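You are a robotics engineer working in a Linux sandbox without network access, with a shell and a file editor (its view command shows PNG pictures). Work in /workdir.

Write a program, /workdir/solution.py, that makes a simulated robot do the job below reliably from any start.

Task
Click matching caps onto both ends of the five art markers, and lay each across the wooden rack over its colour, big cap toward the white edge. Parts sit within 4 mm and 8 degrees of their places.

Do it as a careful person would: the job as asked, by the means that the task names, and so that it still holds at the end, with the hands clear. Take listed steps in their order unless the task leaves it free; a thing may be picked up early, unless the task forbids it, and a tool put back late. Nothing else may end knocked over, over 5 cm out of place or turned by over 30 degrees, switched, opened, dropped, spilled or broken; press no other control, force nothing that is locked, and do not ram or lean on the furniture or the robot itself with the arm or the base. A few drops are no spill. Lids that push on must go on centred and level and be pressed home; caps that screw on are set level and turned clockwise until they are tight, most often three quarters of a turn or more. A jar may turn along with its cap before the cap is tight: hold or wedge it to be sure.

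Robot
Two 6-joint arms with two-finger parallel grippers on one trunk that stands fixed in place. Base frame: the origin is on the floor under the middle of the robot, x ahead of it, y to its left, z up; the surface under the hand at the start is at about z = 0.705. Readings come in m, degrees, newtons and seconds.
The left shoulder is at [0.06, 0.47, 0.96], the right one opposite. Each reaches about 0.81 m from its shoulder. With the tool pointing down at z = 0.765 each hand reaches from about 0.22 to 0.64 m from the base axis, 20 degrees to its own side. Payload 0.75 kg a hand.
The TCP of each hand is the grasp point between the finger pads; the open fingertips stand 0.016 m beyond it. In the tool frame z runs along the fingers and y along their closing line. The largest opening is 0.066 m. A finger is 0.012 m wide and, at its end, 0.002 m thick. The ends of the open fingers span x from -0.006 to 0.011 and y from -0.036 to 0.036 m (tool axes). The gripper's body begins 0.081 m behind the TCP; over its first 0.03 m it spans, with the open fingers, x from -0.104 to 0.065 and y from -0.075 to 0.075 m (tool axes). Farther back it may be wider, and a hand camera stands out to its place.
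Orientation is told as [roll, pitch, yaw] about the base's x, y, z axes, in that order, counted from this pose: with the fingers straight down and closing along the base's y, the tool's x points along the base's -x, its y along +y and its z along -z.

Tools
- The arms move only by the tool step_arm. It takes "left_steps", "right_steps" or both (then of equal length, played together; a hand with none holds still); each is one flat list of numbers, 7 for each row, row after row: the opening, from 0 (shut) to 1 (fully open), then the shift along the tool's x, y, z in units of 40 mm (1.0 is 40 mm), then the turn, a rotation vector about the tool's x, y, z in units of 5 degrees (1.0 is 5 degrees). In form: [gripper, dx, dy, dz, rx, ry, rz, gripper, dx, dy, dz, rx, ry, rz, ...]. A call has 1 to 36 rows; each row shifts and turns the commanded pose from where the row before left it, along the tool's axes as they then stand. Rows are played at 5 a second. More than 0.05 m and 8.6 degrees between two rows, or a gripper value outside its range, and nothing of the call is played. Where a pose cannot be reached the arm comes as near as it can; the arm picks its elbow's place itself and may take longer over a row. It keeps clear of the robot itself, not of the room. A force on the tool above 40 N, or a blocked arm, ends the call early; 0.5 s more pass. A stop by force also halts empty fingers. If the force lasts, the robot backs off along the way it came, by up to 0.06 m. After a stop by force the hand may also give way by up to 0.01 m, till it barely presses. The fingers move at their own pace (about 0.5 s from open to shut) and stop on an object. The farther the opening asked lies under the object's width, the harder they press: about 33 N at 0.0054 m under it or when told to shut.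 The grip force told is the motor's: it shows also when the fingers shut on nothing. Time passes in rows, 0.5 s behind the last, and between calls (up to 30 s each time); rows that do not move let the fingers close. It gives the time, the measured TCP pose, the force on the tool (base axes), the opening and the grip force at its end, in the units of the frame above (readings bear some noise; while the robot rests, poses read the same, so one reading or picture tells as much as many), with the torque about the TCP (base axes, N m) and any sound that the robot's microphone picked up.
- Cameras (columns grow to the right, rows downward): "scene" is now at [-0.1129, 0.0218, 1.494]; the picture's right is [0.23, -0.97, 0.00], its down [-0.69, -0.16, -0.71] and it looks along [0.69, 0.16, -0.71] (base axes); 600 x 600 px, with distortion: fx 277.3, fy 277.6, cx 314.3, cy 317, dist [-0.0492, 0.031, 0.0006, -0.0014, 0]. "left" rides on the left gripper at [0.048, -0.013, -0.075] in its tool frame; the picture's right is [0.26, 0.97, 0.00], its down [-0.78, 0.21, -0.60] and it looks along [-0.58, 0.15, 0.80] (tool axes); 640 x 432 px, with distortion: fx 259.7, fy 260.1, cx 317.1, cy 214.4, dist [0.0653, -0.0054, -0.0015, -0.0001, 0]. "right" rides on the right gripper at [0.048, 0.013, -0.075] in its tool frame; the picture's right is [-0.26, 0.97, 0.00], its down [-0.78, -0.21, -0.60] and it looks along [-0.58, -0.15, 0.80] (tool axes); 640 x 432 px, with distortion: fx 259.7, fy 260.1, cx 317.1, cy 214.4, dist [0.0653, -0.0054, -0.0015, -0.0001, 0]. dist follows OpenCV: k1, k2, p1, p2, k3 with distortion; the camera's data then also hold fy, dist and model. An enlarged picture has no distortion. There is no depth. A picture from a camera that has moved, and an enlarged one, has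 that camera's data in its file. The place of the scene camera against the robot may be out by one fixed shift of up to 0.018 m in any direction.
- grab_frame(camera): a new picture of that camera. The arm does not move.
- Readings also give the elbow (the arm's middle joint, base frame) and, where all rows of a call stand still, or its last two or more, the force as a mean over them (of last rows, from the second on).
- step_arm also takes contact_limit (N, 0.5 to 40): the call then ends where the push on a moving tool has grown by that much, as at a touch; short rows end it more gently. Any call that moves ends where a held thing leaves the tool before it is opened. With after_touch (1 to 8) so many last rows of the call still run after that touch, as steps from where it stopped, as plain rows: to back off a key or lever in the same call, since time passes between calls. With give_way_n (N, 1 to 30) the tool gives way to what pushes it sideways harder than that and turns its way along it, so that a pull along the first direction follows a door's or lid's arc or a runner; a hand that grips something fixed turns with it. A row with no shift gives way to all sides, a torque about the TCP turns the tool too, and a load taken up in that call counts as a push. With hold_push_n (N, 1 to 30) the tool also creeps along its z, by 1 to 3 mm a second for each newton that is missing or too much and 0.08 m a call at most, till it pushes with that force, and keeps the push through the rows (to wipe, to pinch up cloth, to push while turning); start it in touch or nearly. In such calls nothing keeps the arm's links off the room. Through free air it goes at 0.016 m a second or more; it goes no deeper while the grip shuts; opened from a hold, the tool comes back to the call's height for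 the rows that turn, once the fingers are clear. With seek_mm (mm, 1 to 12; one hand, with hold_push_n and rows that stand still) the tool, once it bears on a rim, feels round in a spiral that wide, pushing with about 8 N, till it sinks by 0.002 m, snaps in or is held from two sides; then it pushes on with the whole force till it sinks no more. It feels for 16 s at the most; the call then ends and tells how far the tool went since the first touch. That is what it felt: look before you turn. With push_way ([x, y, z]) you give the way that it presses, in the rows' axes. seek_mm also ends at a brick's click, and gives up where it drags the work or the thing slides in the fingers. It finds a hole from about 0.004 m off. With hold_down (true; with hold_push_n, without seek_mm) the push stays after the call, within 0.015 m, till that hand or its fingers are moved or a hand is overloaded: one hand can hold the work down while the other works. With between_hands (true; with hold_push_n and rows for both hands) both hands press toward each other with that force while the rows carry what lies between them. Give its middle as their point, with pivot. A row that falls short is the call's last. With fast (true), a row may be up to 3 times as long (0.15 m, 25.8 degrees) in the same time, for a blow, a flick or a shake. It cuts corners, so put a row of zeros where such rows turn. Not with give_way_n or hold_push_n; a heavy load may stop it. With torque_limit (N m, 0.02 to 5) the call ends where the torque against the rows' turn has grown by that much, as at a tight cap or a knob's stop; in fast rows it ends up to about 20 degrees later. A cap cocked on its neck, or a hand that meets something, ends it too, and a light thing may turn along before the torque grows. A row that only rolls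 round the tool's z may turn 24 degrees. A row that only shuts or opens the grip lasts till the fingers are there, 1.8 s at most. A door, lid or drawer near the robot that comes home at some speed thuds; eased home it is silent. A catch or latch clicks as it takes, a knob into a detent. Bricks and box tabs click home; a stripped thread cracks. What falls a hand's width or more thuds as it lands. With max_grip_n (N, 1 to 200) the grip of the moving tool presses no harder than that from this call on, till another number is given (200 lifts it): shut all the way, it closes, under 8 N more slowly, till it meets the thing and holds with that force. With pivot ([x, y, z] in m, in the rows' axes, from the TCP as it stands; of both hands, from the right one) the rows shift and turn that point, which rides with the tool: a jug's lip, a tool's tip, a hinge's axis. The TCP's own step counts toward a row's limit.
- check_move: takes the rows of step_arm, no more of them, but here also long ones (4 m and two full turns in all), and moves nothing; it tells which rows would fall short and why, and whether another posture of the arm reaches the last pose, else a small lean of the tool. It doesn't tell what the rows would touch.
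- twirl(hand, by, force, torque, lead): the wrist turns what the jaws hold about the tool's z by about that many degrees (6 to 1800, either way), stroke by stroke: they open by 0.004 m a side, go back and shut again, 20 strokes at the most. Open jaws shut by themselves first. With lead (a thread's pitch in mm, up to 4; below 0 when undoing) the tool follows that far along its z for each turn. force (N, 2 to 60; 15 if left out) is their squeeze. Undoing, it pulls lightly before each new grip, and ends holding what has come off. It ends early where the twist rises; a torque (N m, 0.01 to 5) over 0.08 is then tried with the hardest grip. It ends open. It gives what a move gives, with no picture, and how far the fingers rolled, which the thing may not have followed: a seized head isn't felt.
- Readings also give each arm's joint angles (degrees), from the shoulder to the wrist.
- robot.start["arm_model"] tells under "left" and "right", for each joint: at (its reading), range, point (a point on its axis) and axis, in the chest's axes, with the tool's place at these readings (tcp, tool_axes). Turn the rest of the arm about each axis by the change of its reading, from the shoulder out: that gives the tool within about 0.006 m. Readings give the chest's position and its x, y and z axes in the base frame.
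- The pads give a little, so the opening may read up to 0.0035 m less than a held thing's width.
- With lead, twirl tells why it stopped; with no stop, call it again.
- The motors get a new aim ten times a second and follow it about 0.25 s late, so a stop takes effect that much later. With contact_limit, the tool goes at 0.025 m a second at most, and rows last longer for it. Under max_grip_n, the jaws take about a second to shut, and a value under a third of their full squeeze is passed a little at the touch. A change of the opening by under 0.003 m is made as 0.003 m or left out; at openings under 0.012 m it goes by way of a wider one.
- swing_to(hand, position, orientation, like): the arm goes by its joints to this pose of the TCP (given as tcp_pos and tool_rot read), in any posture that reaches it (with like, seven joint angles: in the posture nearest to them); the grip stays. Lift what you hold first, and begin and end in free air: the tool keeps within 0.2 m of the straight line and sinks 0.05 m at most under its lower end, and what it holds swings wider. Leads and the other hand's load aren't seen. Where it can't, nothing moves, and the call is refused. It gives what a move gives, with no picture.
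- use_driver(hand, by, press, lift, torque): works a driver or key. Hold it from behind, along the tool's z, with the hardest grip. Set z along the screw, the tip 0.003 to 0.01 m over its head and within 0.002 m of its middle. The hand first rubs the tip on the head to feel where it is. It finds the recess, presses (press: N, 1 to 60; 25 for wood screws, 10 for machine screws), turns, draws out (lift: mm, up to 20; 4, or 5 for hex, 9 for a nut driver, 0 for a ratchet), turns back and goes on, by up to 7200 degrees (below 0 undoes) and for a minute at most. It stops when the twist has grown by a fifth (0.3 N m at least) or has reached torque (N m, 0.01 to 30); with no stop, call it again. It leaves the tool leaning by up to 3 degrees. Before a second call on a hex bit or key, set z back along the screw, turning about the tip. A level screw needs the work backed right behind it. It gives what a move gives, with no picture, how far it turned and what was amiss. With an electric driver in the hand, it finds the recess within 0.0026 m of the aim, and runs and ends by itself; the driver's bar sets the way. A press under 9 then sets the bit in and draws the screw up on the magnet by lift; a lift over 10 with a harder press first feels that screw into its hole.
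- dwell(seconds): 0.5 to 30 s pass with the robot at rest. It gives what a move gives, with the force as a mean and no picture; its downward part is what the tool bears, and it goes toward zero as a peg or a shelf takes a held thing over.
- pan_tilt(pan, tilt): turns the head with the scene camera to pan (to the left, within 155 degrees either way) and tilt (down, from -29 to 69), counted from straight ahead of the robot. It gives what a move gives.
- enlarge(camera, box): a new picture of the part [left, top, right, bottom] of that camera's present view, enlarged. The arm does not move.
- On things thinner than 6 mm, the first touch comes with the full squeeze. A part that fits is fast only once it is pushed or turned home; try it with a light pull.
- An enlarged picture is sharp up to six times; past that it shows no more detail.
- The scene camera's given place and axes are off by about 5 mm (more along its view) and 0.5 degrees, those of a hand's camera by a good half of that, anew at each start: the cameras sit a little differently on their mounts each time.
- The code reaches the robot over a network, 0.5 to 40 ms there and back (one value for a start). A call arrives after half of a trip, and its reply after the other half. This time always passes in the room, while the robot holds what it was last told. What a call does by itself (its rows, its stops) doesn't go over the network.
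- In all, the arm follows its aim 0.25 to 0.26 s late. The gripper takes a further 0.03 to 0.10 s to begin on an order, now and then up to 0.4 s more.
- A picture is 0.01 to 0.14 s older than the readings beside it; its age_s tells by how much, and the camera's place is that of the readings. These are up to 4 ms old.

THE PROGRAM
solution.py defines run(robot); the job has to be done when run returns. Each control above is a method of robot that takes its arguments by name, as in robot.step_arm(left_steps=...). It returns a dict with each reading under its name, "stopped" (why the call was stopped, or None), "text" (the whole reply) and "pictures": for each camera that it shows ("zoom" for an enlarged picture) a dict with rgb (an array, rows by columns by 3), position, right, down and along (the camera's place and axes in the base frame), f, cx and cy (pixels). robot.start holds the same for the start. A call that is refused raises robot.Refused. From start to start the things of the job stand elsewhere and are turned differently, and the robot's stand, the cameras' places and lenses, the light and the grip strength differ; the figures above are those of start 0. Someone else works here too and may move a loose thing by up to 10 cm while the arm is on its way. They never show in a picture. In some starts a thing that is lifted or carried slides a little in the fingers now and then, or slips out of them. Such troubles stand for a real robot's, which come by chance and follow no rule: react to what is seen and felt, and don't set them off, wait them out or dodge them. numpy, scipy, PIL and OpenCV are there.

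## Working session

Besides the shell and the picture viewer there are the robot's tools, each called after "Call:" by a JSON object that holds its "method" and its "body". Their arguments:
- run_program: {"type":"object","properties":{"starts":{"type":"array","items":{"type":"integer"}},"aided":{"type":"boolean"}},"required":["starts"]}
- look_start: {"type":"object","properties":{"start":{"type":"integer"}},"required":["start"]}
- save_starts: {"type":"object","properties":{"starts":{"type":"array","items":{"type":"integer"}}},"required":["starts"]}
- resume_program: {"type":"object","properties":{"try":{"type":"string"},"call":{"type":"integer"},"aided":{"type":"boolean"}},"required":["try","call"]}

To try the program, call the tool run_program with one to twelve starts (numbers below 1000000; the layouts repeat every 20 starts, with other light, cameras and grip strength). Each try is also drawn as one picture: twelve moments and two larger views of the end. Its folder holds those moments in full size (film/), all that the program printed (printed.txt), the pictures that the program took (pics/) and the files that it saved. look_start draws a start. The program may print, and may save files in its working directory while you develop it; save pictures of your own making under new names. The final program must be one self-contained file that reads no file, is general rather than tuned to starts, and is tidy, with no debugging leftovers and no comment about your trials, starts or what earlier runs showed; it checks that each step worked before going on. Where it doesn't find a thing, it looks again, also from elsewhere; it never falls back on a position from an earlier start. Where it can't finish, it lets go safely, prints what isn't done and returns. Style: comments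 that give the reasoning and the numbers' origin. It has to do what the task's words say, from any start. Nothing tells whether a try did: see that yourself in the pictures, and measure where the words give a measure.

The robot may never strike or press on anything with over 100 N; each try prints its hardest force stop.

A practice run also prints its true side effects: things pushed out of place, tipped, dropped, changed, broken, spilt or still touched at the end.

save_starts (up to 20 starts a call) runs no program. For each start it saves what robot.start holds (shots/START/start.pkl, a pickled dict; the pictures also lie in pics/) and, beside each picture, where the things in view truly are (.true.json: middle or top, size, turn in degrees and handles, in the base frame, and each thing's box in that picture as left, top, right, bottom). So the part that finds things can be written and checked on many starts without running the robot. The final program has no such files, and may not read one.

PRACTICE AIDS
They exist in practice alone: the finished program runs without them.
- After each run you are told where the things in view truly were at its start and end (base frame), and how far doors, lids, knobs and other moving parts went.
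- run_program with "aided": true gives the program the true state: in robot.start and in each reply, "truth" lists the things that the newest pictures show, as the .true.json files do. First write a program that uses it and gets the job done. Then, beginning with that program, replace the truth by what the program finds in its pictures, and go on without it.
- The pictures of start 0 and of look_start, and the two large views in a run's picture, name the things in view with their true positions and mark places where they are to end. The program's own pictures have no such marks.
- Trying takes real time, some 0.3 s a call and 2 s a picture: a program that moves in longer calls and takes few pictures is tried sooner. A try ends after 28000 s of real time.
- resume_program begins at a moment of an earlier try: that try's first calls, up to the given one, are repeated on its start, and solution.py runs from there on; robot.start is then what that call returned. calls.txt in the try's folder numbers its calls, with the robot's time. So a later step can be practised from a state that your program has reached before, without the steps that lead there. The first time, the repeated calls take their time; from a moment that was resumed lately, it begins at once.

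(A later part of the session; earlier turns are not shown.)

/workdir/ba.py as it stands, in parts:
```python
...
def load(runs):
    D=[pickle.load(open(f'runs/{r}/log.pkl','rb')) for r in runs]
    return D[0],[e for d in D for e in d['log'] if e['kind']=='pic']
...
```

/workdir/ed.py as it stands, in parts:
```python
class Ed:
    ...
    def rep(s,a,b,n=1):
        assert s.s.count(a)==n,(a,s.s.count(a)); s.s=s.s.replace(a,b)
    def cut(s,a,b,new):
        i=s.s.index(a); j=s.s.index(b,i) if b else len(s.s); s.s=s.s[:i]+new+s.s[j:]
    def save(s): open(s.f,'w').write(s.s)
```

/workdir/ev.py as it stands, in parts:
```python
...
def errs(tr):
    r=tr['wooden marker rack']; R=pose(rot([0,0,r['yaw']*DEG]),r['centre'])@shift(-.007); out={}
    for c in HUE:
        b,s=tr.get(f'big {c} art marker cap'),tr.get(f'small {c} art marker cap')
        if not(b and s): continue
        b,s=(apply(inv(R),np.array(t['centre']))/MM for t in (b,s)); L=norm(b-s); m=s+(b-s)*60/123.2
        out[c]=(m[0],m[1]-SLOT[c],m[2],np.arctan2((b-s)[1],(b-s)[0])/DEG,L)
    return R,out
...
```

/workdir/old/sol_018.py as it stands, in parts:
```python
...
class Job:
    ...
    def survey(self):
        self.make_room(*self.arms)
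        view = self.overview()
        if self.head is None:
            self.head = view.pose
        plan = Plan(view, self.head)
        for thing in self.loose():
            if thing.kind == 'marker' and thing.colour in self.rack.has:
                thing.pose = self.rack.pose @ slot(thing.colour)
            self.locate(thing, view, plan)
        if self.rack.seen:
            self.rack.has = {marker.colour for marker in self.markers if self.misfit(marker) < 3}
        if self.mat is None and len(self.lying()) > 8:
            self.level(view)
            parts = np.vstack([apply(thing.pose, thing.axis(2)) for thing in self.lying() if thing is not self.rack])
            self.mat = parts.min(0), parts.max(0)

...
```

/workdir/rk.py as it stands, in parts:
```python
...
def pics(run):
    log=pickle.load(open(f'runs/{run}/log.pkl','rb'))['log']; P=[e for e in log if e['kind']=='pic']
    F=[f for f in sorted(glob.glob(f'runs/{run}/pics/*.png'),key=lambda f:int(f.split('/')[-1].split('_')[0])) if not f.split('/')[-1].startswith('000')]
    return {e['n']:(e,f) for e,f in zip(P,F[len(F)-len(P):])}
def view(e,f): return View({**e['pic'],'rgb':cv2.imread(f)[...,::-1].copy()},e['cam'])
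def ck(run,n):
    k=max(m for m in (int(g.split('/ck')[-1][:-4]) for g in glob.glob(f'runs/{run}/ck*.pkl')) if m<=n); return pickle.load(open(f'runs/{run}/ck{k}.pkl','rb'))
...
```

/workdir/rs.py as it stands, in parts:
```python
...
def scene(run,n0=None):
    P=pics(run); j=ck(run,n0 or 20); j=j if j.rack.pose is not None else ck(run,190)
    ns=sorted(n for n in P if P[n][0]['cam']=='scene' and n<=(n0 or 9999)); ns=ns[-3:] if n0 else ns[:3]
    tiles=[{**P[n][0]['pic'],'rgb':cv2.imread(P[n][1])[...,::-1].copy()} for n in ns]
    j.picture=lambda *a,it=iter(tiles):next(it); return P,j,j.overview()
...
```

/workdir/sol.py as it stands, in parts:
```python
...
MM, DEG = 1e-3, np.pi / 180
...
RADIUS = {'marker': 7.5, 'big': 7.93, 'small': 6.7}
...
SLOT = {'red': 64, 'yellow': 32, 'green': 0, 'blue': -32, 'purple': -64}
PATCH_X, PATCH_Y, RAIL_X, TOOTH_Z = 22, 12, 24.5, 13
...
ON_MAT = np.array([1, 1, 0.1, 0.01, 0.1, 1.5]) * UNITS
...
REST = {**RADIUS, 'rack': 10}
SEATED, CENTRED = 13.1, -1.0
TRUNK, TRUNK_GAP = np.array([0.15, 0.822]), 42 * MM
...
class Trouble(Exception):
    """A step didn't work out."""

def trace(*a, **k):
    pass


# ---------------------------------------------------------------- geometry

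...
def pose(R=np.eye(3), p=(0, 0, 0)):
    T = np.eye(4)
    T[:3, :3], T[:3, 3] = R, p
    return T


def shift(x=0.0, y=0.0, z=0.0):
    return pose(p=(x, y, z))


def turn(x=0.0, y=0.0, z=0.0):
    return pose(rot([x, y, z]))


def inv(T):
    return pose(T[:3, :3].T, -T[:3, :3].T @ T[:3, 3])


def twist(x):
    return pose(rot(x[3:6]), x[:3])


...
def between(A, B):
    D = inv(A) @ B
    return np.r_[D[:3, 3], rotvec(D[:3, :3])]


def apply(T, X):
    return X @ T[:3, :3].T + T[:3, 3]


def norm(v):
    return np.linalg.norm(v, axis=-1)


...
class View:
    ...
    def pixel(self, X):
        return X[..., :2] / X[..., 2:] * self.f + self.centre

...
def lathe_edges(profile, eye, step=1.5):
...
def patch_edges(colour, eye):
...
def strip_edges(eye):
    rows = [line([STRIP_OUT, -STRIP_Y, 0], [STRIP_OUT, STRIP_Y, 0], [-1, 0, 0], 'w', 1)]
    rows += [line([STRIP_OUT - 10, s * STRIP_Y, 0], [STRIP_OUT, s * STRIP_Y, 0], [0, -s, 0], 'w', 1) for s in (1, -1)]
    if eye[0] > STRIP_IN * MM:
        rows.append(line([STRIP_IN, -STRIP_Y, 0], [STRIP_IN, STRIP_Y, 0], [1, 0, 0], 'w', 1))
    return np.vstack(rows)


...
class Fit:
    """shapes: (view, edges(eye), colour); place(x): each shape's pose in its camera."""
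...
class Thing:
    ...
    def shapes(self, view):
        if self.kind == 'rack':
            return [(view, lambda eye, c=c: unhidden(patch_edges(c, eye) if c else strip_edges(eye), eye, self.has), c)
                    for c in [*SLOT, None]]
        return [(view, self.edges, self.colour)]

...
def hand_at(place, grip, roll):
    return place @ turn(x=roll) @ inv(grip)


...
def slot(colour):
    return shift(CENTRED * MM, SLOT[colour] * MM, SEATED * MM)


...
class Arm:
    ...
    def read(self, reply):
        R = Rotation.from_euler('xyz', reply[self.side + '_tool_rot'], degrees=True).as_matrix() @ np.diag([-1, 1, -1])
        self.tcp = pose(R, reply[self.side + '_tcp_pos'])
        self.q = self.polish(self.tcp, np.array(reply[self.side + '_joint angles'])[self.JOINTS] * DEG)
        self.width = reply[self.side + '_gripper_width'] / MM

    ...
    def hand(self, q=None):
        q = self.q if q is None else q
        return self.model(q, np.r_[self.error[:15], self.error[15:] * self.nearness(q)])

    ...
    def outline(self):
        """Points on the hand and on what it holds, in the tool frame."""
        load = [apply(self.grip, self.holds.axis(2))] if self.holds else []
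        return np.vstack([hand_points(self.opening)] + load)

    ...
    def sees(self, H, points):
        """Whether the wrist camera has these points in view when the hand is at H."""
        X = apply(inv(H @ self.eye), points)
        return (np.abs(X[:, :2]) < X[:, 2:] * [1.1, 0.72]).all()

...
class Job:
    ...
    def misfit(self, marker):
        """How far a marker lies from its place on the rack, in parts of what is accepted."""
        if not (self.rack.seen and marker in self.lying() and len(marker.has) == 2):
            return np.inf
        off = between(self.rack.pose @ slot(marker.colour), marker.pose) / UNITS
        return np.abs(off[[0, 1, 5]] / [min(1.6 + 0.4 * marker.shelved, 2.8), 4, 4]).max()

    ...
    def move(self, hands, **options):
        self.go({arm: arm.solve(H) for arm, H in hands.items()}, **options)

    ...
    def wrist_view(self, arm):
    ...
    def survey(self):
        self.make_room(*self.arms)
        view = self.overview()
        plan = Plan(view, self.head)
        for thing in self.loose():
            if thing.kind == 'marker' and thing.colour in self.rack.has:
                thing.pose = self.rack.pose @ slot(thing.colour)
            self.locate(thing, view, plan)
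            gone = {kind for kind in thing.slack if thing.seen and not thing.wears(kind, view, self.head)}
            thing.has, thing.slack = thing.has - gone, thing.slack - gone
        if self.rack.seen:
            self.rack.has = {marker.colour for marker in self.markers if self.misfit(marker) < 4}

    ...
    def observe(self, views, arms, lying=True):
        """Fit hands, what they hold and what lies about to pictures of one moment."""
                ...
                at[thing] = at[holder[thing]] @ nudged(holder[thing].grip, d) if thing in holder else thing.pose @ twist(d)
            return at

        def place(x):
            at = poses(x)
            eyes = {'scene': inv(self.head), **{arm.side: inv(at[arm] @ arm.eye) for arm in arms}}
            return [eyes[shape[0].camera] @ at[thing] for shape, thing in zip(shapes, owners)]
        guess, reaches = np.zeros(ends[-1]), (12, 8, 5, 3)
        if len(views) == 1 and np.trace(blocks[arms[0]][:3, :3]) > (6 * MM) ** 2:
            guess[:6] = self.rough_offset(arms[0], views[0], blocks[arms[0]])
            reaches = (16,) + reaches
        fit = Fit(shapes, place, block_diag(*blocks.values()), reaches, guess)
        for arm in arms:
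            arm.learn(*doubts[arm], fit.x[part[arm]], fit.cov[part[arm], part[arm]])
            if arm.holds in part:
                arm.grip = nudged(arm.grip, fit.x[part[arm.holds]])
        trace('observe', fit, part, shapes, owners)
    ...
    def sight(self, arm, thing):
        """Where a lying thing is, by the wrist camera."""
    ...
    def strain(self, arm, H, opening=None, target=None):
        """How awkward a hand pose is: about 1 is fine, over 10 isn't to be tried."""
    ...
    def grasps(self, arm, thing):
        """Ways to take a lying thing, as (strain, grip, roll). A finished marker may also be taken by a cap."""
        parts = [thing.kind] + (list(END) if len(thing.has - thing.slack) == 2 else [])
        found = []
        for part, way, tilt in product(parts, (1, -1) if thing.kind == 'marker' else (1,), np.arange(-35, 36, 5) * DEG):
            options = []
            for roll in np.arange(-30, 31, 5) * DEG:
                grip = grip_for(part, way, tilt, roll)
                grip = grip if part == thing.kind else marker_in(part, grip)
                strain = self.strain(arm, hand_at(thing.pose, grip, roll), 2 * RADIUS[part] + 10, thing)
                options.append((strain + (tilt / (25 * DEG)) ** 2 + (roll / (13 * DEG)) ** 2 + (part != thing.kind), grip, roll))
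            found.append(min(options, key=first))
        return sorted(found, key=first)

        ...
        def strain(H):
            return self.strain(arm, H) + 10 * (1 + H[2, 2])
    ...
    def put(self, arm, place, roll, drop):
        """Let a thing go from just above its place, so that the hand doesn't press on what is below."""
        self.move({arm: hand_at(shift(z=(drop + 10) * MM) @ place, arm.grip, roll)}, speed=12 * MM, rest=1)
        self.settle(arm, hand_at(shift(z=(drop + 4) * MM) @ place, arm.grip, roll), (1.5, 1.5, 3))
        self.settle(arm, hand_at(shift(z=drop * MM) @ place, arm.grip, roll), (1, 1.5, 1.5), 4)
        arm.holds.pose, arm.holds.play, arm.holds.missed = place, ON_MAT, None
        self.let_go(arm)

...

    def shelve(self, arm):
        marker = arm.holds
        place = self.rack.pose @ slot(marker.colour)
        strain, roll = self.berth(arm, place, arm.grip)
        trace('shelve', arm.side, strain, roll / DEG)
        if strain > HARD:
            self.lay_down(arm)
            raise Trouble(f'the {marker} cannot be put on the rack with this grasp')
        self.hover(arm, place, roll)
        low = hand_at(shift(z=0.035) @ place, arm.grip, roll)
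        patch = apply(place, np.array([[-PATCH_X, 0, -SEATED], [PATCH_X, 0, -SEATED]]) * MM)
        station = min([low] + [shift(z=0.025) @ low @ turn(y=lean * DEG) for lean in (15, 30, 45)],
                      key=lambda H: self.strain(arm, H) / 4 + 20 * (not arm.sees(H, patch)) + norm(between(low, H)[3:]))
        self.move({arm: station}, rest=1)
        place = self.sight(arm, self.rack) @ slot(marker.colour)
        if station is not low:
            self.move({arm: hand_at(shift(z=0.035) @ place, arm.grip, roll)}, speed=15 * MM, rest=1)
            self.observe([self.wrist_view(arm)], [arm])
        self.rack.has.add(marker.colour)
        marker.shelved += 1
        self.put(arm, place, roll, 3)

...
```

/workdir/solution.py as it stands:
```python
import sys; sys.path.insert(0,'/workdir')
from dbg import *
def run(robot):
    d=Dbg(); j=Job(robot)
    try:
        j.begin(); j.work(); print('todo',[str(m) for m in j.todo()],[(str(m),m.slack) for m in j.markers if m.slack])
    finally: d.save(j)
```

```bash
cd /workdir && cat sv2.py rs.py rk.py dbg.py ev.py ed.py; ls; ls tries 2>/dev/null | tail; nproc
```

```text
import sys
from rs import *
from ev import errs
allr=[]
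for run in sorted(sum((glob.glob(f'runs/{t}*') for t in sys.argv[1:]),[])):
    run=run[5:]; log=pickle.load(open(f'runs/{run}/log.pkl','rb'))['log']; tr={}; T={}
    for e in log:
        if e['kind']=='pic' and e['truth']: tr={**tr,**{t['name']:t for t in e['truth']}}; T[e['n']]=tr
    ns=sorted(int(g.split('/ck')[-1][:-4]) for g in glob.glob(f'runs/{run}/ck*.pkl')); out=[]; last=None
    for n in ns:
        if run=='023_start11' and n>600: continue
        _,e=errs(T[max(k for k in T if k<=n)]); key={c for c in e if abs(e[c][2]-12)<8 and abs(e[c][1])<5}
        if key==last and n!=ns[-1]: continue
        last=key
        P,j,v=scene(run,n); j.make_room=lambda *a:0; j.overview=lambda:v; j.rack.has=set(key); sh={}
        sol.trace=lambda k,*a:sh.__setitem__(str(a[1]),max(a[2],default=0)) if k=='locate' else None
        j.survey()
        d=[(between(j.rack.pose@slot(m.colour),m.pose)/UNITS)[[0,1,5]]+[CENTRED-e[m.colour][0],0,0] for m in j.markers if m.colour in key]
        allr+=d; print(run,n,'share',round(sh['rack'],2),'tilt',round(np.arccos(min(j.rack.pose[2,2],1))/DEG,1),'err',np.array([x[0] for x in d]).round(1),'lat',np.array([x[1] for x in d]).round(1),'min share',round(min(sh.values()),2))
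a=np.array(allr); a=a[abs(a).max(1)<8]; print(len(a),len(allr),a.mean(0),a.std(0))
from rk import *
import sol
res={}
def meas(v,T,tag,rack):
    eye=inv(T)[:3,3]; sg=np.sign(eye[0]); side='near' if eye[0]>.033 else 'far' if eye[0]<-.033 else 'mid'; acc={}
    for _,ed,c in rack.shapes(v):
        X,p,n,w,_=find_edges(v,T,ed(eye),c,3)
        if not len(X): continue
        ray=np.c_[(p-v.centre)/v.f,np.ones(len(p))]@T[:3,:3]; Q=(eye-ray*(eye[2]-X[:,2:])/ray[:,2:])/MM; X=X/MM; D=Q-X
        px=np.sum((v.pixel(apply(T,X*MM))-p)*n,1)*norm(eye)/v.f/MM
        if c is None: cl={'out':abs(X[:,0]-sol.STRIP_OUT)<.01,'in':abs(X[:,0]-sol.STRIP_IN)<.01,'end':abs(abs(X[:,1])-STRIP_Y)<.01}
        else: cl={'farend':abs(X[:,0]+sg*22)<.01,'nearend':abs(X[:,0]-sg*22)<.01,'notch':X[:,2]>1,'long':(X[:,2]<1)&(abs(X[:,0])<21.9)}
        for k,m in cl.items(): acc.setdefault(k,[]).extend(px[m])
    for k,a in acc.items():
        if len(a)>6: res.setdefault((tag,side,k),[]).append(round(float(np.median(a)),1))
def scene(run,n0=None):
    P=pics(run); j=ck(run,n0 or 20); j=j if j.rack.pose is not None else ck(run,190)
    ns=sorted(n for n in P if P[n][0]['cam']=='scene' and n<=(n0 or 9999)); ns=ns[-3:] if n0 else ns[:3]
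    tiles=[{**P[n][0]['pic'],'rgb':cv2.imread(P[n][1])[...,::-1].copy()} for n in ns]
    j.picture=lambda *a,it=iter(tiles):next(it); return P,j,j.overview()
if __name__=='__main__':
  for run in sorted(glob.glob('runs/025*')+glob.glob('runs/023*')):
    run=run[5:]; P,j,v=scene(run); rack=j.rack; rack.has=set(); T=inv(j.head)@rack.pose
    fit=Fit(rack.shapes(v),lambda x:[T@twist(x)]*6,np.maximum(SEARCH,np.array([1,1,.1,3,2,1])*UNITS),(5,3,2)); meas(v,T@twist(fit.x),'scene',rack); print(run,fit.x/UNITS,fit.hits,fit.tried)
    for n,(e,f) in P.items():
        if e['cam']=='scene' or n>140 or n<20: continue
        eye=e['hand'][e['cam']]@e['eye'][e['cam']]; T=inv(eye)@rack.pose
        if norm(T[:3,3])>.25: continue
        v=view(e,f); fit=Fit(rack.shapes(v),lambda x:[T@twist(x)]*6,np.r_[[8*MM]*3,[2*DEG]*3],(14,8,5,3,2))
        if fit.hits[:5].sum()>120 and fit.hits[5]>40: meas(v,T@twist(fit.x),'wrist',rack)
  for k in sorted(res): print(k,round(np.median(res[k]),2),res[k][:14])
from dbg import *
def pics(run):
    log=pickle.load(open(f'runs/{run}/log.pkl','rb'))['log']; P=[e for e in log if e['kind']=='pic']
    F=[f for f in sorted(glob.glob(f'runs/{run}/pics/*.png'),key=lambda f:int(f.split('/')[-1].split('_')[0])) if not f.split('/')[-1].startswith('000')]
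    return {e['n']:(e,f) for e,f in zip(P,F[len(F)-len(P):])}
def view(e,f): return View({**e['pic'],'rgb':cv2.imread(f)[...,::-1].copy()},e['cam'])
def ck(run,n):
    k=max(m for m in (int(g.split('/ck')[-1][:-4]) for g in glob.glob(f'runs/{run}/ck*.pkl')) if m<=n); return pickle.load(open(f'runs/{run}/ck{k}.pkl','rb'))
if __name__=='__main__':
  ims=[]
  for run in ('025_start15','025_start12','023_start3','025_start5','025_start11','025_start17'):
    P=pics(run); j=ck(run,20); best=[]
    for n,(e,f) in P.items():
        if e['cam']=='scene' or n>140 or n<20: continue
        eye=e['hand'][e['cam']]@e['eye'][e['cam']]; T=inv(eye)@j.rack.pose; v=view(e,f)
        c=apply(T,np.array([[0,0,0],[50*MM,0,0],[-40*MM,0,0]]))
        if c[:,2].min()<.03 or not v.inside(v.pixel(c)).all(): continue
        sh=j.rack.shapes(v); fit=Fit(sh,lambda x:[T@twist(x)]*5,np.r_[[8*MM]*3,[2*DEG]*3],(14,8,5,3,2))
        best.append((fit.hits.sum(),n,T@twist(fit.x),v))
    if not best: continue
    h,n,T,v=max(best,key=first); print(run,n,h,inv(T)[:3,3]/MM)
    x,y=np.meshgrid(np.arange(-50,65,.25),np.arange(95,-95,-.25)); im=sample(v.raw,v.pixel(apply(T,np.dstack([x,y,0*x])*MM)))[...,::-1]
    im=np.clip(im*(200/np.percentile(im,97)),0,255).astype(np.uint8).copy()
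    for X in range(-50,65,10): cv2.line(im,((X+50)*4,0),((X+50)*4,14),(0,255,255),1); cv2.putText(im,str(X),((X+50)*4-8,26),0,.35,(0,255,255),1)
    for Y in range(-90,91,10): cv2.line(im,(0,(95-Y)*4),(14,(95-Y)*4),(0,255,255),1); cv2.putText(im,str(Y),(16,(95-Y)*4+4),0,.35,(0,255,255),1)
    ims.append(im)
  cv2.imwrite('m.png',np.hstack(ims[:4]))
import sol, pickle, cv2, numpy as np, os, time
from sol import *
np.set_printoptions(precision=2,suppress=True,linewidth=250)
class Dbg:
    def __init__(s,draw=True):
        s.out=open('out.txt','w'); s.log=[]; s.n=0; s.npic=0; s.draw=draw; os.makedirs('fits',exist_ok=True); sol.trace=s; sol.print=lambda *a:(s.p('PRINT',*a),print(*a))
    def p(s,*a): print(f'[{s.n}]',*a,file=s.out,flush=True)
    def __call__(s,kind,*a):
        if kind=='call':
            j,c=a; s.n+=1; r=j.reply
            s.log.append(dict(n=s.n,kind='call',r={k:v for k,v in r.items() if k not in('pictures','truth')},aim={x.side:x.aim.copy() for x in j.arms},q={x.side:x.q.copy() for x in j.arms}))
            if r['stopped']: s.p('STOPPED',r['stopped'],extra(r))
            for k in r:
                if k=='heard': s.p('SOUND',r[k])
        elif kind=='picture':
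            j,cam,pic,r=a; s.n+=1
            s.log.append(dict(n=s.n,kind='pic',cam=cam,pic={k:v for k,v in pic.items() if k!='rgb'},truth=r.get('truth'),hand={x.side:x.hand() for x in j.arms},eye={x.side:x.eye for x in j.arms},grip={x.side:x.grip for x in j.arms}))
        elif kind=='settle': s.p('settle',a[0].side,a[1],a[2][:3]/MM,a[2][3:]/DEG)
        elif kind=='observe':
            f,part,shapes,owners=a; sd=np.sqrt(np.diag(f.cov)); o=[]
            for k,sl in part.items():
                n=sl.stop-sl.start; u=np.r_[[MM]*3,[DEG]*3][:n]
                if isinstance(k,Arm): o.append(f'{k.side} {f.x[sl]/u} ')
                if n==5: o.append(f'<{k}> {f.x[sl]/u} '+' '.join(f'{sh[0].camera[0]}{h}/{t}' for sh,w,h,t in zip(shapes,owners,f.hits,f.tried) if w is k))
            s.p('obs',*o,'hits',f.hits.sum(),f.tried.sum())
        elif kind=='checkpoint': s.check(a[0]); s.p('misfit',np.array([a[0].misfit(m) for m in a[0].markers]))
        elif kind=='locate':
            j,t,sh,at=a
            if at is None: s.p('locate',t,'NONE')
            else:
                mv=None if t.pose is None else between(t.pose,at)/UNITS
                s.p('locate' if (mv is None or len(sh)>1 or abs(mv).max()>4 or not t.seen) else 'same',t,np.round(sh,2),t.seen,at[:3,3]/MM,'moved',mv)
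        elif kind=='fit':
            if s.draw and len(a[0])>1 and len(a[3].x)!=6: s.drawn=1; draw(f'fits/{s.n:03d}',*a)
        else: s.p(kind,*a)
    def check(s,job):
        r=job.robot; job.robot=None; pickle.dump(job,open(f'ck{s.n}.pkl','wb')); job.robot=r; s.p('CHECKPOINT')
    def resume(s,robot,run,n):
        j=pickle.load(open(f'/workdir/runs/{run}/ck{n}.pkl','rb')); j.robot=robot; s.n=n; return j
    def save(s,job): pickle.dump(dict(log=s.log,arms=job.arms,lying=job.lying(),head=job.head),open('log.pkl','wb'))
def draw(name,shapes,Ts,found,fit=None,sc=1.5):
    views=list({id(x[0]):x[0] for x in shapes}.values())
    for k,v in enumerate(views):
        im=cv2.resize(v.raw[...,::-1],None,fx=sc,fy=sc,interpolation=cv2.INTER_CUBIC).copy()
        for (vv,ed,col),T,f in zip(shapes,Ts,found):
            if vv is not v: continue
            X=apply(T,ed(inv(T)[:3,3])[:,:3])
            for p in v.pixel(X[X[:,2]>0.02]):
                if np.abs(p).max()<5000: cv2.circle(im,tuple(np.round((p+.5)*sc-.5).astype(int)),1,(255,255,0),-1)
            for p in f[1]: cv2.circle(im,tuple(np.round((p+.5)*sc-.5).astype(int)),1,(0,0,255) if col!='red' else (0,255,255),-1)
        cv2.imwrite(name+('' if k==0 else f'_{k}')+'.jpg',im,[1,90])
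def true_things(truth):
    tr={t['name']:t for t in truth}; out=[]
    def ly(t,yaw,z): return pose(rot([0,0,yaw*DEG]),[*t['centre'][:2],z])
    for c in HUE:
        t=tr.get(f'{c} art marker')
        if t: out.append(Thing('marker',c,ly(t,t['yaw']-5+180,.7215)@shift(-0.0175)))
        for k in('big','small'):
            t=tr.get(f'{k} {c} art marker cap')
            if t: out.append(Thing(k,c,ly(t,t['yaw']+(180 if k=='small' else 0),MAT+(.008 if k=='big' else .007))))
    t=tr['wooden marker rack']; out.append(Thing('rack',None,ly(t,t['yaw'],.724)@shift(-.007)))
    return out

import json
def load_pic(f):
    p=json.load(open(f[:-4]+'.json')); p['rgb']=cv2.imread(f)[...,::-1].copy(); return p

def rel(j,kind=None):
    L,R=j.arms; kind=R.holds.kind; M=L.hand()@L.grip@turn(z=(kind=='small')*np.pi); C=R.hand()@R.grip@shift(HALF[kind]*MM)@turn(z=np.pi)
    p=apply(inv(M),C[:3,3]); a=M[:3,:3].T@C[:3,0]; B=R.hand()[:3,:3].T@M[:3,:3]
    return f'x {p[0]/MM:.1f} lat {(B@[0,p[1],p[2]])[1:]/MM} ang {(B@[0,a[1],a[2]])[1:]/DEG} gL {L.grip[:3,3]/MM} gR {R.grip[:3,3]/MM} pitch {L.grip[2,0]/DEG:.1f} {R.grip[2,0]/DEG:.1f}'
def extra(r): return [l for l in r['text'].split('\n') if not l.startswith(('left','right','chest','head','clock'))]

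import glob
class Replay:
    """Feeds the logged replies of a run up to call N, then goes on with the live robot (if any)."""
    def __init__(s,robot,run,n0,N):
        s.live,s.n,s.N=robot,n0,N
        s.log={e['n']:e for e in pickle.load(open(f'/workdir/runs/{run}/log.pkl','rb'))['log']}
        pn=[n for n,e in s.log.items() if e['kind']=='pic']
        F=[f for f in sorted(glob.glob(f'/workdir/runs/{run}/pics/*.png'),key=lambda f:int(f.split('/')[-1].split('_')[0])) if not f.split('/')[-1].startswith('000')]
        s.files=dict(zip(pn,F[len(F)-len(pn):])); s.Refused=robot.Refused if robot else KeyError
    def __getattr__(s,name):
        def f(**k):
            s.n+=1
            if s.n>s.N:
                if s.live is None: raise StopIteration
                return getattr(s.live,name)(**k)
            e=s.log[s.n]
            assert (e['kind']=='pic')==(name in('enlarge','grab_frame')),(s.n,name)
            if e['kind']=='call': return e['r']
            return {'pictures':{'x':{**e['pic'],'rgb':cv2.imread(s.files[s.n])[...,::-1].copy()}},'truth':e['truth']}
        return f
def replay(d,robot,run,N):
    n0=max(n for n in (int(f.split('/ck')[-1][:-4]) for f in glob.glob(f'/workdir/runs/{run}/ck*.pkl')) if n<=N)
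    return d.resume(Replay(robot,run,n0,N),run,n0)
class Done(Exception): pass
# placement errors and rack moves from the logged truth
import sys,glob,re
from dbg import *
def errs(tr):
    r=tr['wooden marker rack']; R=pose(rot([0,0,r['yaw']*DEG]),r['centre'])@shift(-.007); out={}
    for c in HUE:
        b,s=tr.get(f'big {c} art marker cap'),tr.get(f'small {c} art marker cap')
        if not(b and s): continue
        b,s=(apply(inv(R),np.array(t['centre']))/MM for t in (b,s)); L=norm(b-s); m=s+(b-s)*60/123.2
        out[c]=(m[0],m[1]-SLOT[c],m[2],np.arctan2((b-s)[1],(b-s)[0])/DEG,L)
    return R,out
if __name__=='__main__':
  for f in sorted(glob.glob(f'runs/{sys.argv[1]}*/log.pkl')):
    log=pickle.load(open(f,'rb'))['log']; tr={}; T={}
    for e in log:
        if e['kind']=='pic' and e['truth']: tr={**tr,**{t['name']:t for t in e['truth']}}; T[e['n']]=tr
    txt=open(f.replace('log.pkl','out.txt')).read(); cks=[int(x) for x in re.findall(r'\[(\d+)\] CHECKPOINT',txt)]; print(f.split('/')[1])
    for m in re.finditer(r'\[(\d+)\] shelve (\w+) ([\d.]+) ([-\d.]+)',txt):
        n=int(m[1]); nx=min([k for k in cks if k>n],default=None)
        if nx is None or 'looking again' in ''.join(l for l in txt.split('\n') if l[:1]=='[' and l[1].isdigit() and n<=int(l[1:l.index(']')])<nx): continue
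        a=T[min(k for k in T if k>n)]; b=T[max(k for k in T if k<=nx)]; (Ra,ea),(Rb,eb)=errs(a),errs(b)
        e=[e for e in log if e['kind']=='pic' and e['n']>n][0]; g=e['grip'][m[2]]
        new=[c for c in eb if abs(eb[c][2]-12)<4 and not(c in ea and abs(ea[c][2]-12)<4)]
        print(f'  {n} {m[2][0]} strain {float(m[3]):.1f} roll {float(m[4]):.0f} tilt {np.arcsin(g[2,0])/DEG:.0f} gx {g[0,3]/MM:.0f} rack',(between(Ra,Rb)/UNITS)[[0,1,5]].round(0),[(c,np.round(eb[c],1).tolist()) for c in new])
    print('  end',{c:np.round(v,1)[[0,1,3]].tolist() for c,v in errs(tr)[1].items()})
class Ed:
    def __init__(s,f='sol.py'): s.f=f; s.s=open(f).read()
    def rep(s,a,b,n=1):
        assert s.s.count(a)==n,(a,s.s.count(a)); s.s=s.s.replace(a,b)
    def cut(s,a,b,new):
        i=s.s.index(a); j=s.s.index(b,i) if b else len(s.s); s.s=s.s[:i]+new+s.s[j:]
    def save(s): open(s.f,'w').write(s.s)
__pycache__
a.txt
armerr.pkl
b.txt
ba.py
ba0.pkl
dbg.py
dev.py
ds.py
e1.py
e2.py
e3.py
e4.py
e5.py
e6.py
ed.py
ev.py
exp1.py
exp13.py
fing.py
fr.npy
fr.py
fr2.py
lc.py
lg.sh
lq.py
m.png
m2.png
mont.py
mouth.pkl
old
pb.py
pc.py
pics
pl2.py
plot.py
ps.py
pt.py
reach.py
rk.py
rs.py
runs
sc.py
shots
sol.py
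solution.py
start0
stub.py
sv.py
sv2.py
t1.py
t2.py
t3.py
tab.py
tm.py
tmp
tp.py
ts.py
tt.py
tv.py
vis.py
ws.py
2
```

```bash
cd /workdir && ls runs/025_start9/ck* runs/025_start5/ck* | tr '\n' ' '; cat > tj.py <<'E'
import sys
from rs import *
from ev import errs
run=sys.argv[1]; ims=[]
log=pickle.load(open(f'runs/{run}/log.pkl','rb'))['log']; tr={}; T={}
for e in log:
    if e['kind']=='pic' and e['truth']: tr={**tr,**{t['name']:t for t in e['truth']}}; T[e['n']]=tr
for n in map(int,sys.argv[2:]):
    P,j,v=scene(run,n); t=T[max(k for k in T if k<=n)]
    print(n,t['wooden marker rack'],{c:np.round(x,1).tolist() for c,x in errs(t)[1].items()})
    c=v.pixel(apply(inv(j.head),j.rack.pose[:3,3])).astype(int)
    ims.append(cv2.resize(v.raw[max(c[1]-130,0):max(c[1]-130,0)+260,c[0]-170:c[0]+170,::-1],None,fx=2,fy=2,interpolation=cv2.INTER_CUBIC))
cv2.imwrite('m.png',np.hstack(ims))
E
n=$(ls runs/025_start9/ck* | sed 's/.*ck//;s/.pkl//' | sort -n | tail -1); python3 tj.py 025_start9 $n
```

```text
runs/025_start5/ck151.pkl runs/025_start5/ck284.pkl runs/025_start5/ck416.pkl runs/025_start5/ck449.pkl runs/025_start5/ck482.pkl runs/025_start5/ck498.pkl runs/025_start5/ck531.pkl runs/025_start5/ck566.pkl runs/025_start5/ck691.pkl runs/025_start5/ck821.pkl runs/025_start5/ck852.pkl runs/025_start5/ck9.pkl runs/025_start9/ck1022.pkl runs/025_start9/ck1048.pkl runs/025_start9/ck1065.pkl runs/025_start9/ck1094.pkl runs/025_start9/ck1129.pkl runs/025_start9/ck1158.pkl runs/025_start9/ck1186.pkl runs/025_start9/ck1217.pkl runs/025_start9/ck151.pkl runs/025_start9/ck280.pkl runs/025_start9/ck417.pkl runs/025_start9/ck444.pkl runs/025_start9/ck475.pkl runs/025_start9/ck509.pkl runs/025_start9/ck537.pkl runs/025_start9/ck690.pkl runs/025_start9/ck837.pkl runs/025_start9/ck865.pkl runs/025_start9/ck893.pkl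 runs/025_start9/ck9.pkl runs/025_start9/ck909.pkl runs/025_start9/ck942.pkl runs/025_start9/ck973.pkl runs/025_start9/ck995.pkl 1217 {'name': 'wooden marker rack', 'centre': [0.534, 0.067, 0.724], 'size': [0.094, 0.168, 0.023], 'yaw': 80.0, 'tilt': 5, 'foot_top_z': [0.705, 0.744]} {'red': [-0.1, -1.0, 18.0, -0.3, 123.0], 'yellow': [-2.6, -0.9, 15.0, -0.3, 123.0], 'green': [-1.0, -1.1, 13.0, -0.3, 123.0], 'blue': [0.6, -1.3, 10.0, -0.3, 123.0], 'purple': [1.1, -0.7, 7.0, -0.3, 123.0]}
```

View /workdir/m.png

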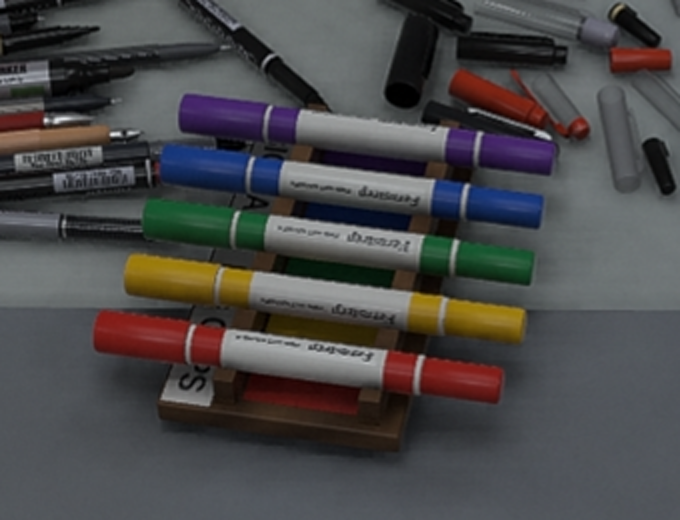

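```bash
cd /workdir && cp sol.py old/sol_e6.py && cat > e7.py <<'E'
from ed import Ed
e=Ed()
e.rep('''def unhidden(rows''','''def flanks(colour, eye):
    """The long sides of the caps of a marker in its slot, which don't depend on how far along it lies."""
    middle = slot(colour)[:3, 3]
    rows = lathe_edges([(-69, RADIUS['small'], -49, RADIUS['small'], 'c'), (51, RADIUS['big'], 77, RADIUS['big'], 'c')], eye - middle)
    rows[:, :3] += middle
    return rows[rows[:, 3] > 0.9]


def unhidden(rows''')
e.rep('''            return [(view, lambda eye, c=c: unhidden(patch_edges(c, eye) if c else strip_edges(eye), eye, self.has), c)
                    for c in [*SLOT, None]]
''','''            wood = [(view, lambda eye, c=c: unhidden(patch_edges(c, eye) if c else strip_edges(eye), eye, self.has), c)
                    for c in [*SLOT, None]]
            return wood + [(view, lambda eye, c=c: flanks(c, eye), c) for c in self.has]
''')
e.save()
E
python3 e7.py; cat > cs.py <<'E'
from rs import *
from ev import errs
res=[]
for run in ('025_start11','025_start12','025_start15','025_start17','023_start3','023_start13'):
    P=pics(run); ns=sorted(int(g.split('/ck')[-1][:-4]) for g in glob.glob(f'runs/{run}/ck*.pkl')); out=[]
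    for n,(e,f) in P.items():
        if e['cam']=='scene' or n<200: continue
        j=ck(run,n); rack=j.rack
        if len(rack.has)<2: continue
        eye=e['hand'][e['cam']]@e['eye'][e['cam']]; T=inv(eye)@rack.pose
        if norm(T[:3,3])>.2: continue
        v=view(e,f); sh=rack.shapes(v)
        fit=Fit(sh,lambda x:[T@twist(x)]*6+[T@twist(x)@shift(0,x[6],x[7])]*len(rack.has),np.r_[[6*MM]*3,[2*DEG]*3,2*MM,2*MM],(12,8,5,3,2))
        sd=np.sqrt(np.diag(fit.cov))/MM
        if fit.hits[:6].sum()>100 and fit.hits[6:].sum()>60 and sd[7]<.4: out.append(fit.x[6:]/MM)
    if out: print(run,len(out),np.median(out,0),np.std(out,0))
E
python3 cs.py; python3 sv2.py 025 023 > a.txt; grep -E "start9|start5|start17" a.txt | cut -c1-170; tail -1 a.txt
```

```text
025_start12 1 [0.47 2.23] [0. 0.]
025_start17 6 [-0.15  0.7 ] [0.11 0.26]
025_start17 9 share 0.85 tilt 0.0 err [] lat [] min share 0.85
025_start17 149 share 0.81 tilt 0.0 err [-1.6] lat [-0.1] min share 0.78
025_start17 282 share 0.81 tilt 0.0 err [-1.6 -1.4] lat [ 0.3 -0.2] min share 0.72
025_start17 417 share 0.76 tilt 0.0 err [-1.3 -1.7 -1.6] lat [ 0.6  0.2 -0.4] min share 0.73
025_start17 555 share 0.68 tilt 0.0 err [-0.5 -0.9 -0.8 -0.7] lat [ 1.1  0.5  0.  -0.5] min share 0.68
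025_start17 656 share 0.71 tilt 0.0 err [-0.4 -0.6 -0.7] lat [ 1.2  0.3 -0.3] min share 0.45
025_start17 683 share 0.68 tilt 0.0 err [-0.4 -0.5 -0.8 -0.9] lat [ 1.2  0.5  0.1 -0.4] min share 0.68
025_start17 703 share 0.51 tilt 0.0 err [-0.6 -0.7 -0.9] lat [ 0.6  0.2 -0.3] min share 0.49
025_start17 1058 share 0.7 tilt 0.0 err [ 0.5 -0.3 -0.7 -0.9] lat [ 1.5  0.6  0.1 -0.4] min share 0.69
025_start17 1089 share 0.71 tilt 0.0 err [ 0.8 -0.5 -0.9 -1.1] lat [ 1.4  0.5  0.1 -0.5] min share 0.7
025_start5 9 share 0.92 tilt 0.1 err [] lat [] min share 0.82
025_start5 151 share 0.88 tilt 0.0 err [-0.8] lat [2.1] min share 0.82
025_start5 284 share 0.9 tilt 0.0 err [-0.9 -0.5] lat [2.1 1.7] min share 0.85
025_start5 416 share 0.96 tilt 0.0 err [-0.1 -0.3 -0.5] lat [ 0.7  0.5 -0. ] min share 0.86
025_start5 691 share 0.93 tilt 0.0 err [-1.8 -0.5 -0.8 -0.1] lat [-7.2  0.6  0.  -0.3] min share 0.87
025_start5 821 share 0.9 tilt 0.0 err [-1.9 -0.4 -0.7 -0.1  0.1] lat [-7.7  0.6  0.1 -0.2 -0.5] min share 0.86
025_start5 852 share 0.92 tilt 0.0 err [-0.8 -0.4 -0.7 -0.1  0.1] lat [ 1.   0.6  0.1 -0.2 -0.5] min share 0.85
025_start9 9 share 0.89 tilt 4.5 err [] lat [] min share 0.44
025_start9 151 share 0.92 tilt 0.0 err [0.4] lat [0.2] min share 0.81
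025_start9 280 share 0.81 tilt 5.0 err [-0.1  0.7] lat [ 0.  -0.9] min share 0.79
025_start9 417 share 0.81 tilt 4.6 err [-0.1  0.4  0.6] lat [-0.   0.   0.1] min share 0.78
025_start9 690 share 0.83 tilt 4.5 err [-1.1  0.   0.1  0.1] lat [-0.   0.   0.1  0.2] min share 0.78
025_start9 837 share 0.74 tilt 4.4 err [-0.5 -0.2  0.1  0.   0.6] lat [ 0.1 -0.1  0.1  0.2  0.2] min share 0.74
025_start9 995 share 0.48 tilt 4.4 err [ 0.2 -0.2 -0.4 -0.1] lat [ 0.1 -0.   0.1  0.1] min share 0.48
025_start9 1048 share 0.75 tilt 4.6 err [-0.5 -0.6 -0.3] lat [ 0.  0. -0.] min share 0.75
025_start9 1065 share 0.73 tilt 4.5 err [-0.3 -0.3 -0.4 -0.2] lat [0. 0. 0. 0.] min share 0.73
025_start9 1158 share 0.75 tilt 4.3 err [-0.5 -0.9 -0.5 -0.1  0.4] lat [0.  0.  0.1 0.2 0.2] min share 0.75
025_start9 1217 share 0.75 tilt 4.2 err [-0.3 -0.9 -0.7 -0.6 -0.6] lat [ 0.   0.   0.1 -0.   0.3] min share 0.72
162 169 [-0.4   0.1   0.01] [0.8  0.99 0.34]
```

```bash
cd /workdir && python3 tj.py 025_start5 821 852
```

```text
821 {'name': 'wooden marker rack', 'centre': [0.563, 0.077, 0.726], 'size': [0.094, 0.168, 0.023], 'yaw': -72.0, 'tilt': 0, 'foot_top_z': [0.714, 0.737]} {'red': [-1.4, 0.8, 12.0, -0.5, 122.7], 'yellow': [-0.4, 0.4, 12.0, -0.0, 123.0], 'green': [-0.3, 0.3, 12.0, -0.5, 122.7], 'blue': [-0.0, 0.7, 12.0, -0.5, 122.7], 'purple': [-0.6, 0.2, 12.0, -0.6, 123.7]}
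852 {'name': 'wooden marker rack', 'centre': [0.563, 0.077, 0.726], 'size': [0.094, 0.168, 0.023], 'yaw': -72.0, 'tilt': 0, 'foot_top_z': [0.714, 0.737]} {'red': [-0.5, 0.5, 12.0, -0.5, 122.7], 'yellow': [-0.4, 0.4, 12.0, -0.0, 123.0], 'green': [-0.3, 0.3, 12.0, -0.5, 122.7], 'blue': [-0.0, 0.7, 12.0, -0.5, 122.7], 'purple': [-0.6, 0.2, 12.0, -0.6, 123.7]}
```

View /workdir/m.png

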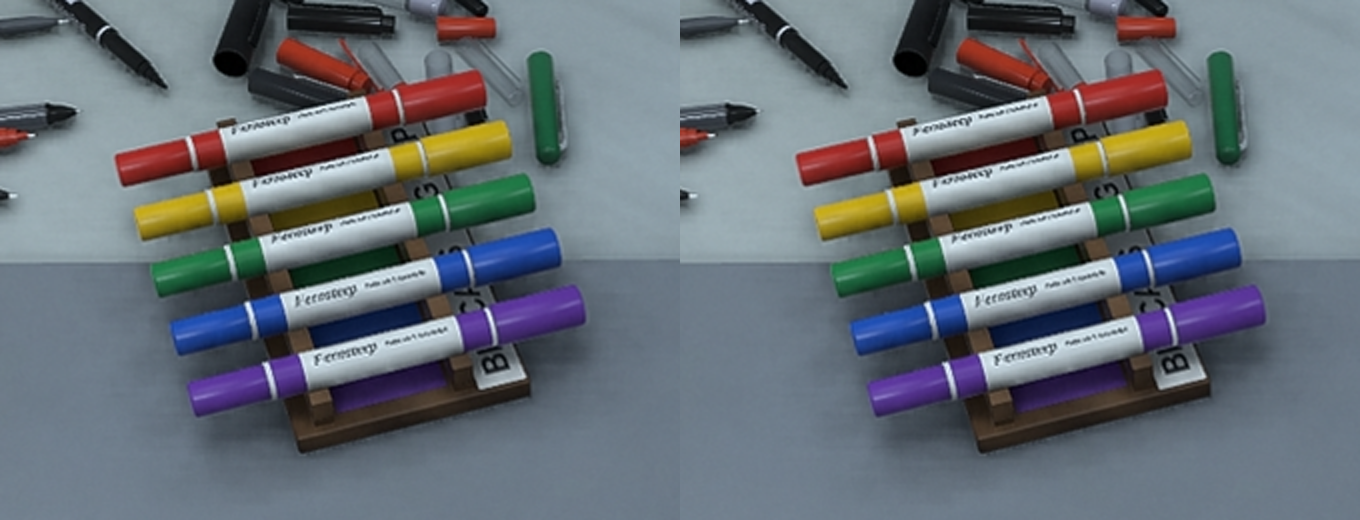

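```bash
cd /workdir && cat > e8.py <<'E'
from ed import Ed
e=Ed()
e.rep("SEATED, CENTRED = 13.1, -1.0","SEATED, CENTRED = 13.8, -1.0")
e.rep("                thing.pose = self.rack.pose @ slot(thing.colour)\n","                thing.pose, thing.play = self.rack.pose @ slot(thing.colour), ON_MAT\n")
e.rep("[min(1.6 + 0.4 * marker.shelved, 2.8), 4, 4]","[min(2.2 + 0.2 * marker.shelved, 3), 5, 4]")
e.rep("self.misfit(marker) < 4}","self.misfit(marker) < 3}")
e.rep("(roll / (13 * DEG)) ** 2 + (part != thing.kind), grip, roll))","(roll / (13 * DEG)) ** 2 + (part != thing.kind) * (2 - way), grip, roll))")
e.cut("        low = hand_at(shift(z=0.035) @ place, arm.grip, roll)\n        patch","        self.rack.has.add(marker.colour)",'''        low = hand_at(shift(z=0.035) @ place, arm.grip, roll)
        place = self.find_slot(arm, low, place)
        if norm(between(low, arm.hand())[3:]) > 10 * DEG:
            self.move({arm: hand_at(shift(z=0.035) @ place, arm.grip, roll)}, speed=15 * MM, rest=1)
            self.observe([self.wrist_view(arm)], [arm])
''')
e.rep("self.put(arm, place, roll, 3)","self.put(arm, place, roll, 2.5)")
e.rep('''    def shelve(self, arm):''','''    def find_slot(self, arm, low, place):
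        """Look at the rack from just above a slot, or with the hand leant where that hides the slot."""
        patch = apply(place, np.array([[-PATCH_X, 0, -SEATED], [PATCH_X, 0, -SEATED]]) * MM)
        floor = apply(low, arm.outline())[:, 2].min()
        leant = [low @ turn(y=lean * DEG) for lean in (-35, -20, 15, 30, 45)]
        stations = [low] + [shift(z=max(0.025, floor - apply(H, arm.outline())[:, 2].min())) @ H for H in leant]

        def cost(H):
            return self.strain(arm, H) / 4 + 20 * (not arm.sees(H, patch)) + norm(between(low, H)[3:])
        for H in sorted(stations, key=cost)[:3]:
            if cost(H) < np.inf:
                self.move({arm: H}, rest=1)
                with suppress(Trouble):
                    return self.sight(arm, self.rack) @ slot(arm.holds.colour)
        raise Trouble('the rack is not where it was')

    def shelve(self, arm):''')
e.save()
E
python3 e8.py; python3 sv2.py 025 023 > a.txt; grep -E "start5" a.txt | cut -c1-170; tail -1 a.txt
cat > build.py <<'E'
"""Writes solution.py: sol.py without its trace lines."""
import re,sys
s=open('sol.py').read()
s=s.replace("def trace(*a, **k):\n    pass\n\n\n","")
s=''.join(l for l in s.splitlines(True) if not l.strip().startswith('trace(') and not l.rstrip().endswith('# dev'))
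assert 'trace(' not in s.replace('np.trace(','')
compile(s,'solution.py','exec')
open(sys.argv[1] if len(sys.argv)>1 else 'solution.py','w').write(s)
E
python3 build.py tmp/built.py; python3 -m pyflakes tmp/built.py 2>&1 | head
```

```text
025_start5 9 share 0.92 tilt 0.1 err [] lat [] min share 0.82
025_start5 151 share 0.92 tilt 0.1 err [-0.7] lat [1.5] min share 0.84
025_start5 284 share 0.94 tilt 0.1 err [-0.7 -0.4] lat [1.5 1.1] min share 0.86
025_start5 416 share 0.98 tilt 0.0 err [-0.2 -0.4 -0.6] lat [ 0.6  0.4 -0. ] min share 0.86
025_start5 691 share 0.96 tilt 0.0 err [-0.4 -0.6 -0.9 -0.2] lat [ 0.8  0.6  0.1 -0.2] min share 0.83
025_start5 821 share 0.93 tilt 0.0 err [-0.5 -0.5 -0.8 -0.2 -0. ] lat [ 0.8  0.6  0.1 -0.2 -0.4] min share 0.87
025_start5 852 share 0.94 tilt 0.0 err [-0.9 -0.5 -0.8 -0.2  0. ] lat [ 0.9  0.6  0.1 -0.2 -0.4] min share 0.85
163 169 [-0.4   0.18 -0.02] [0.86 0.43 0.21]
python3.13: No module named pyflakes
```

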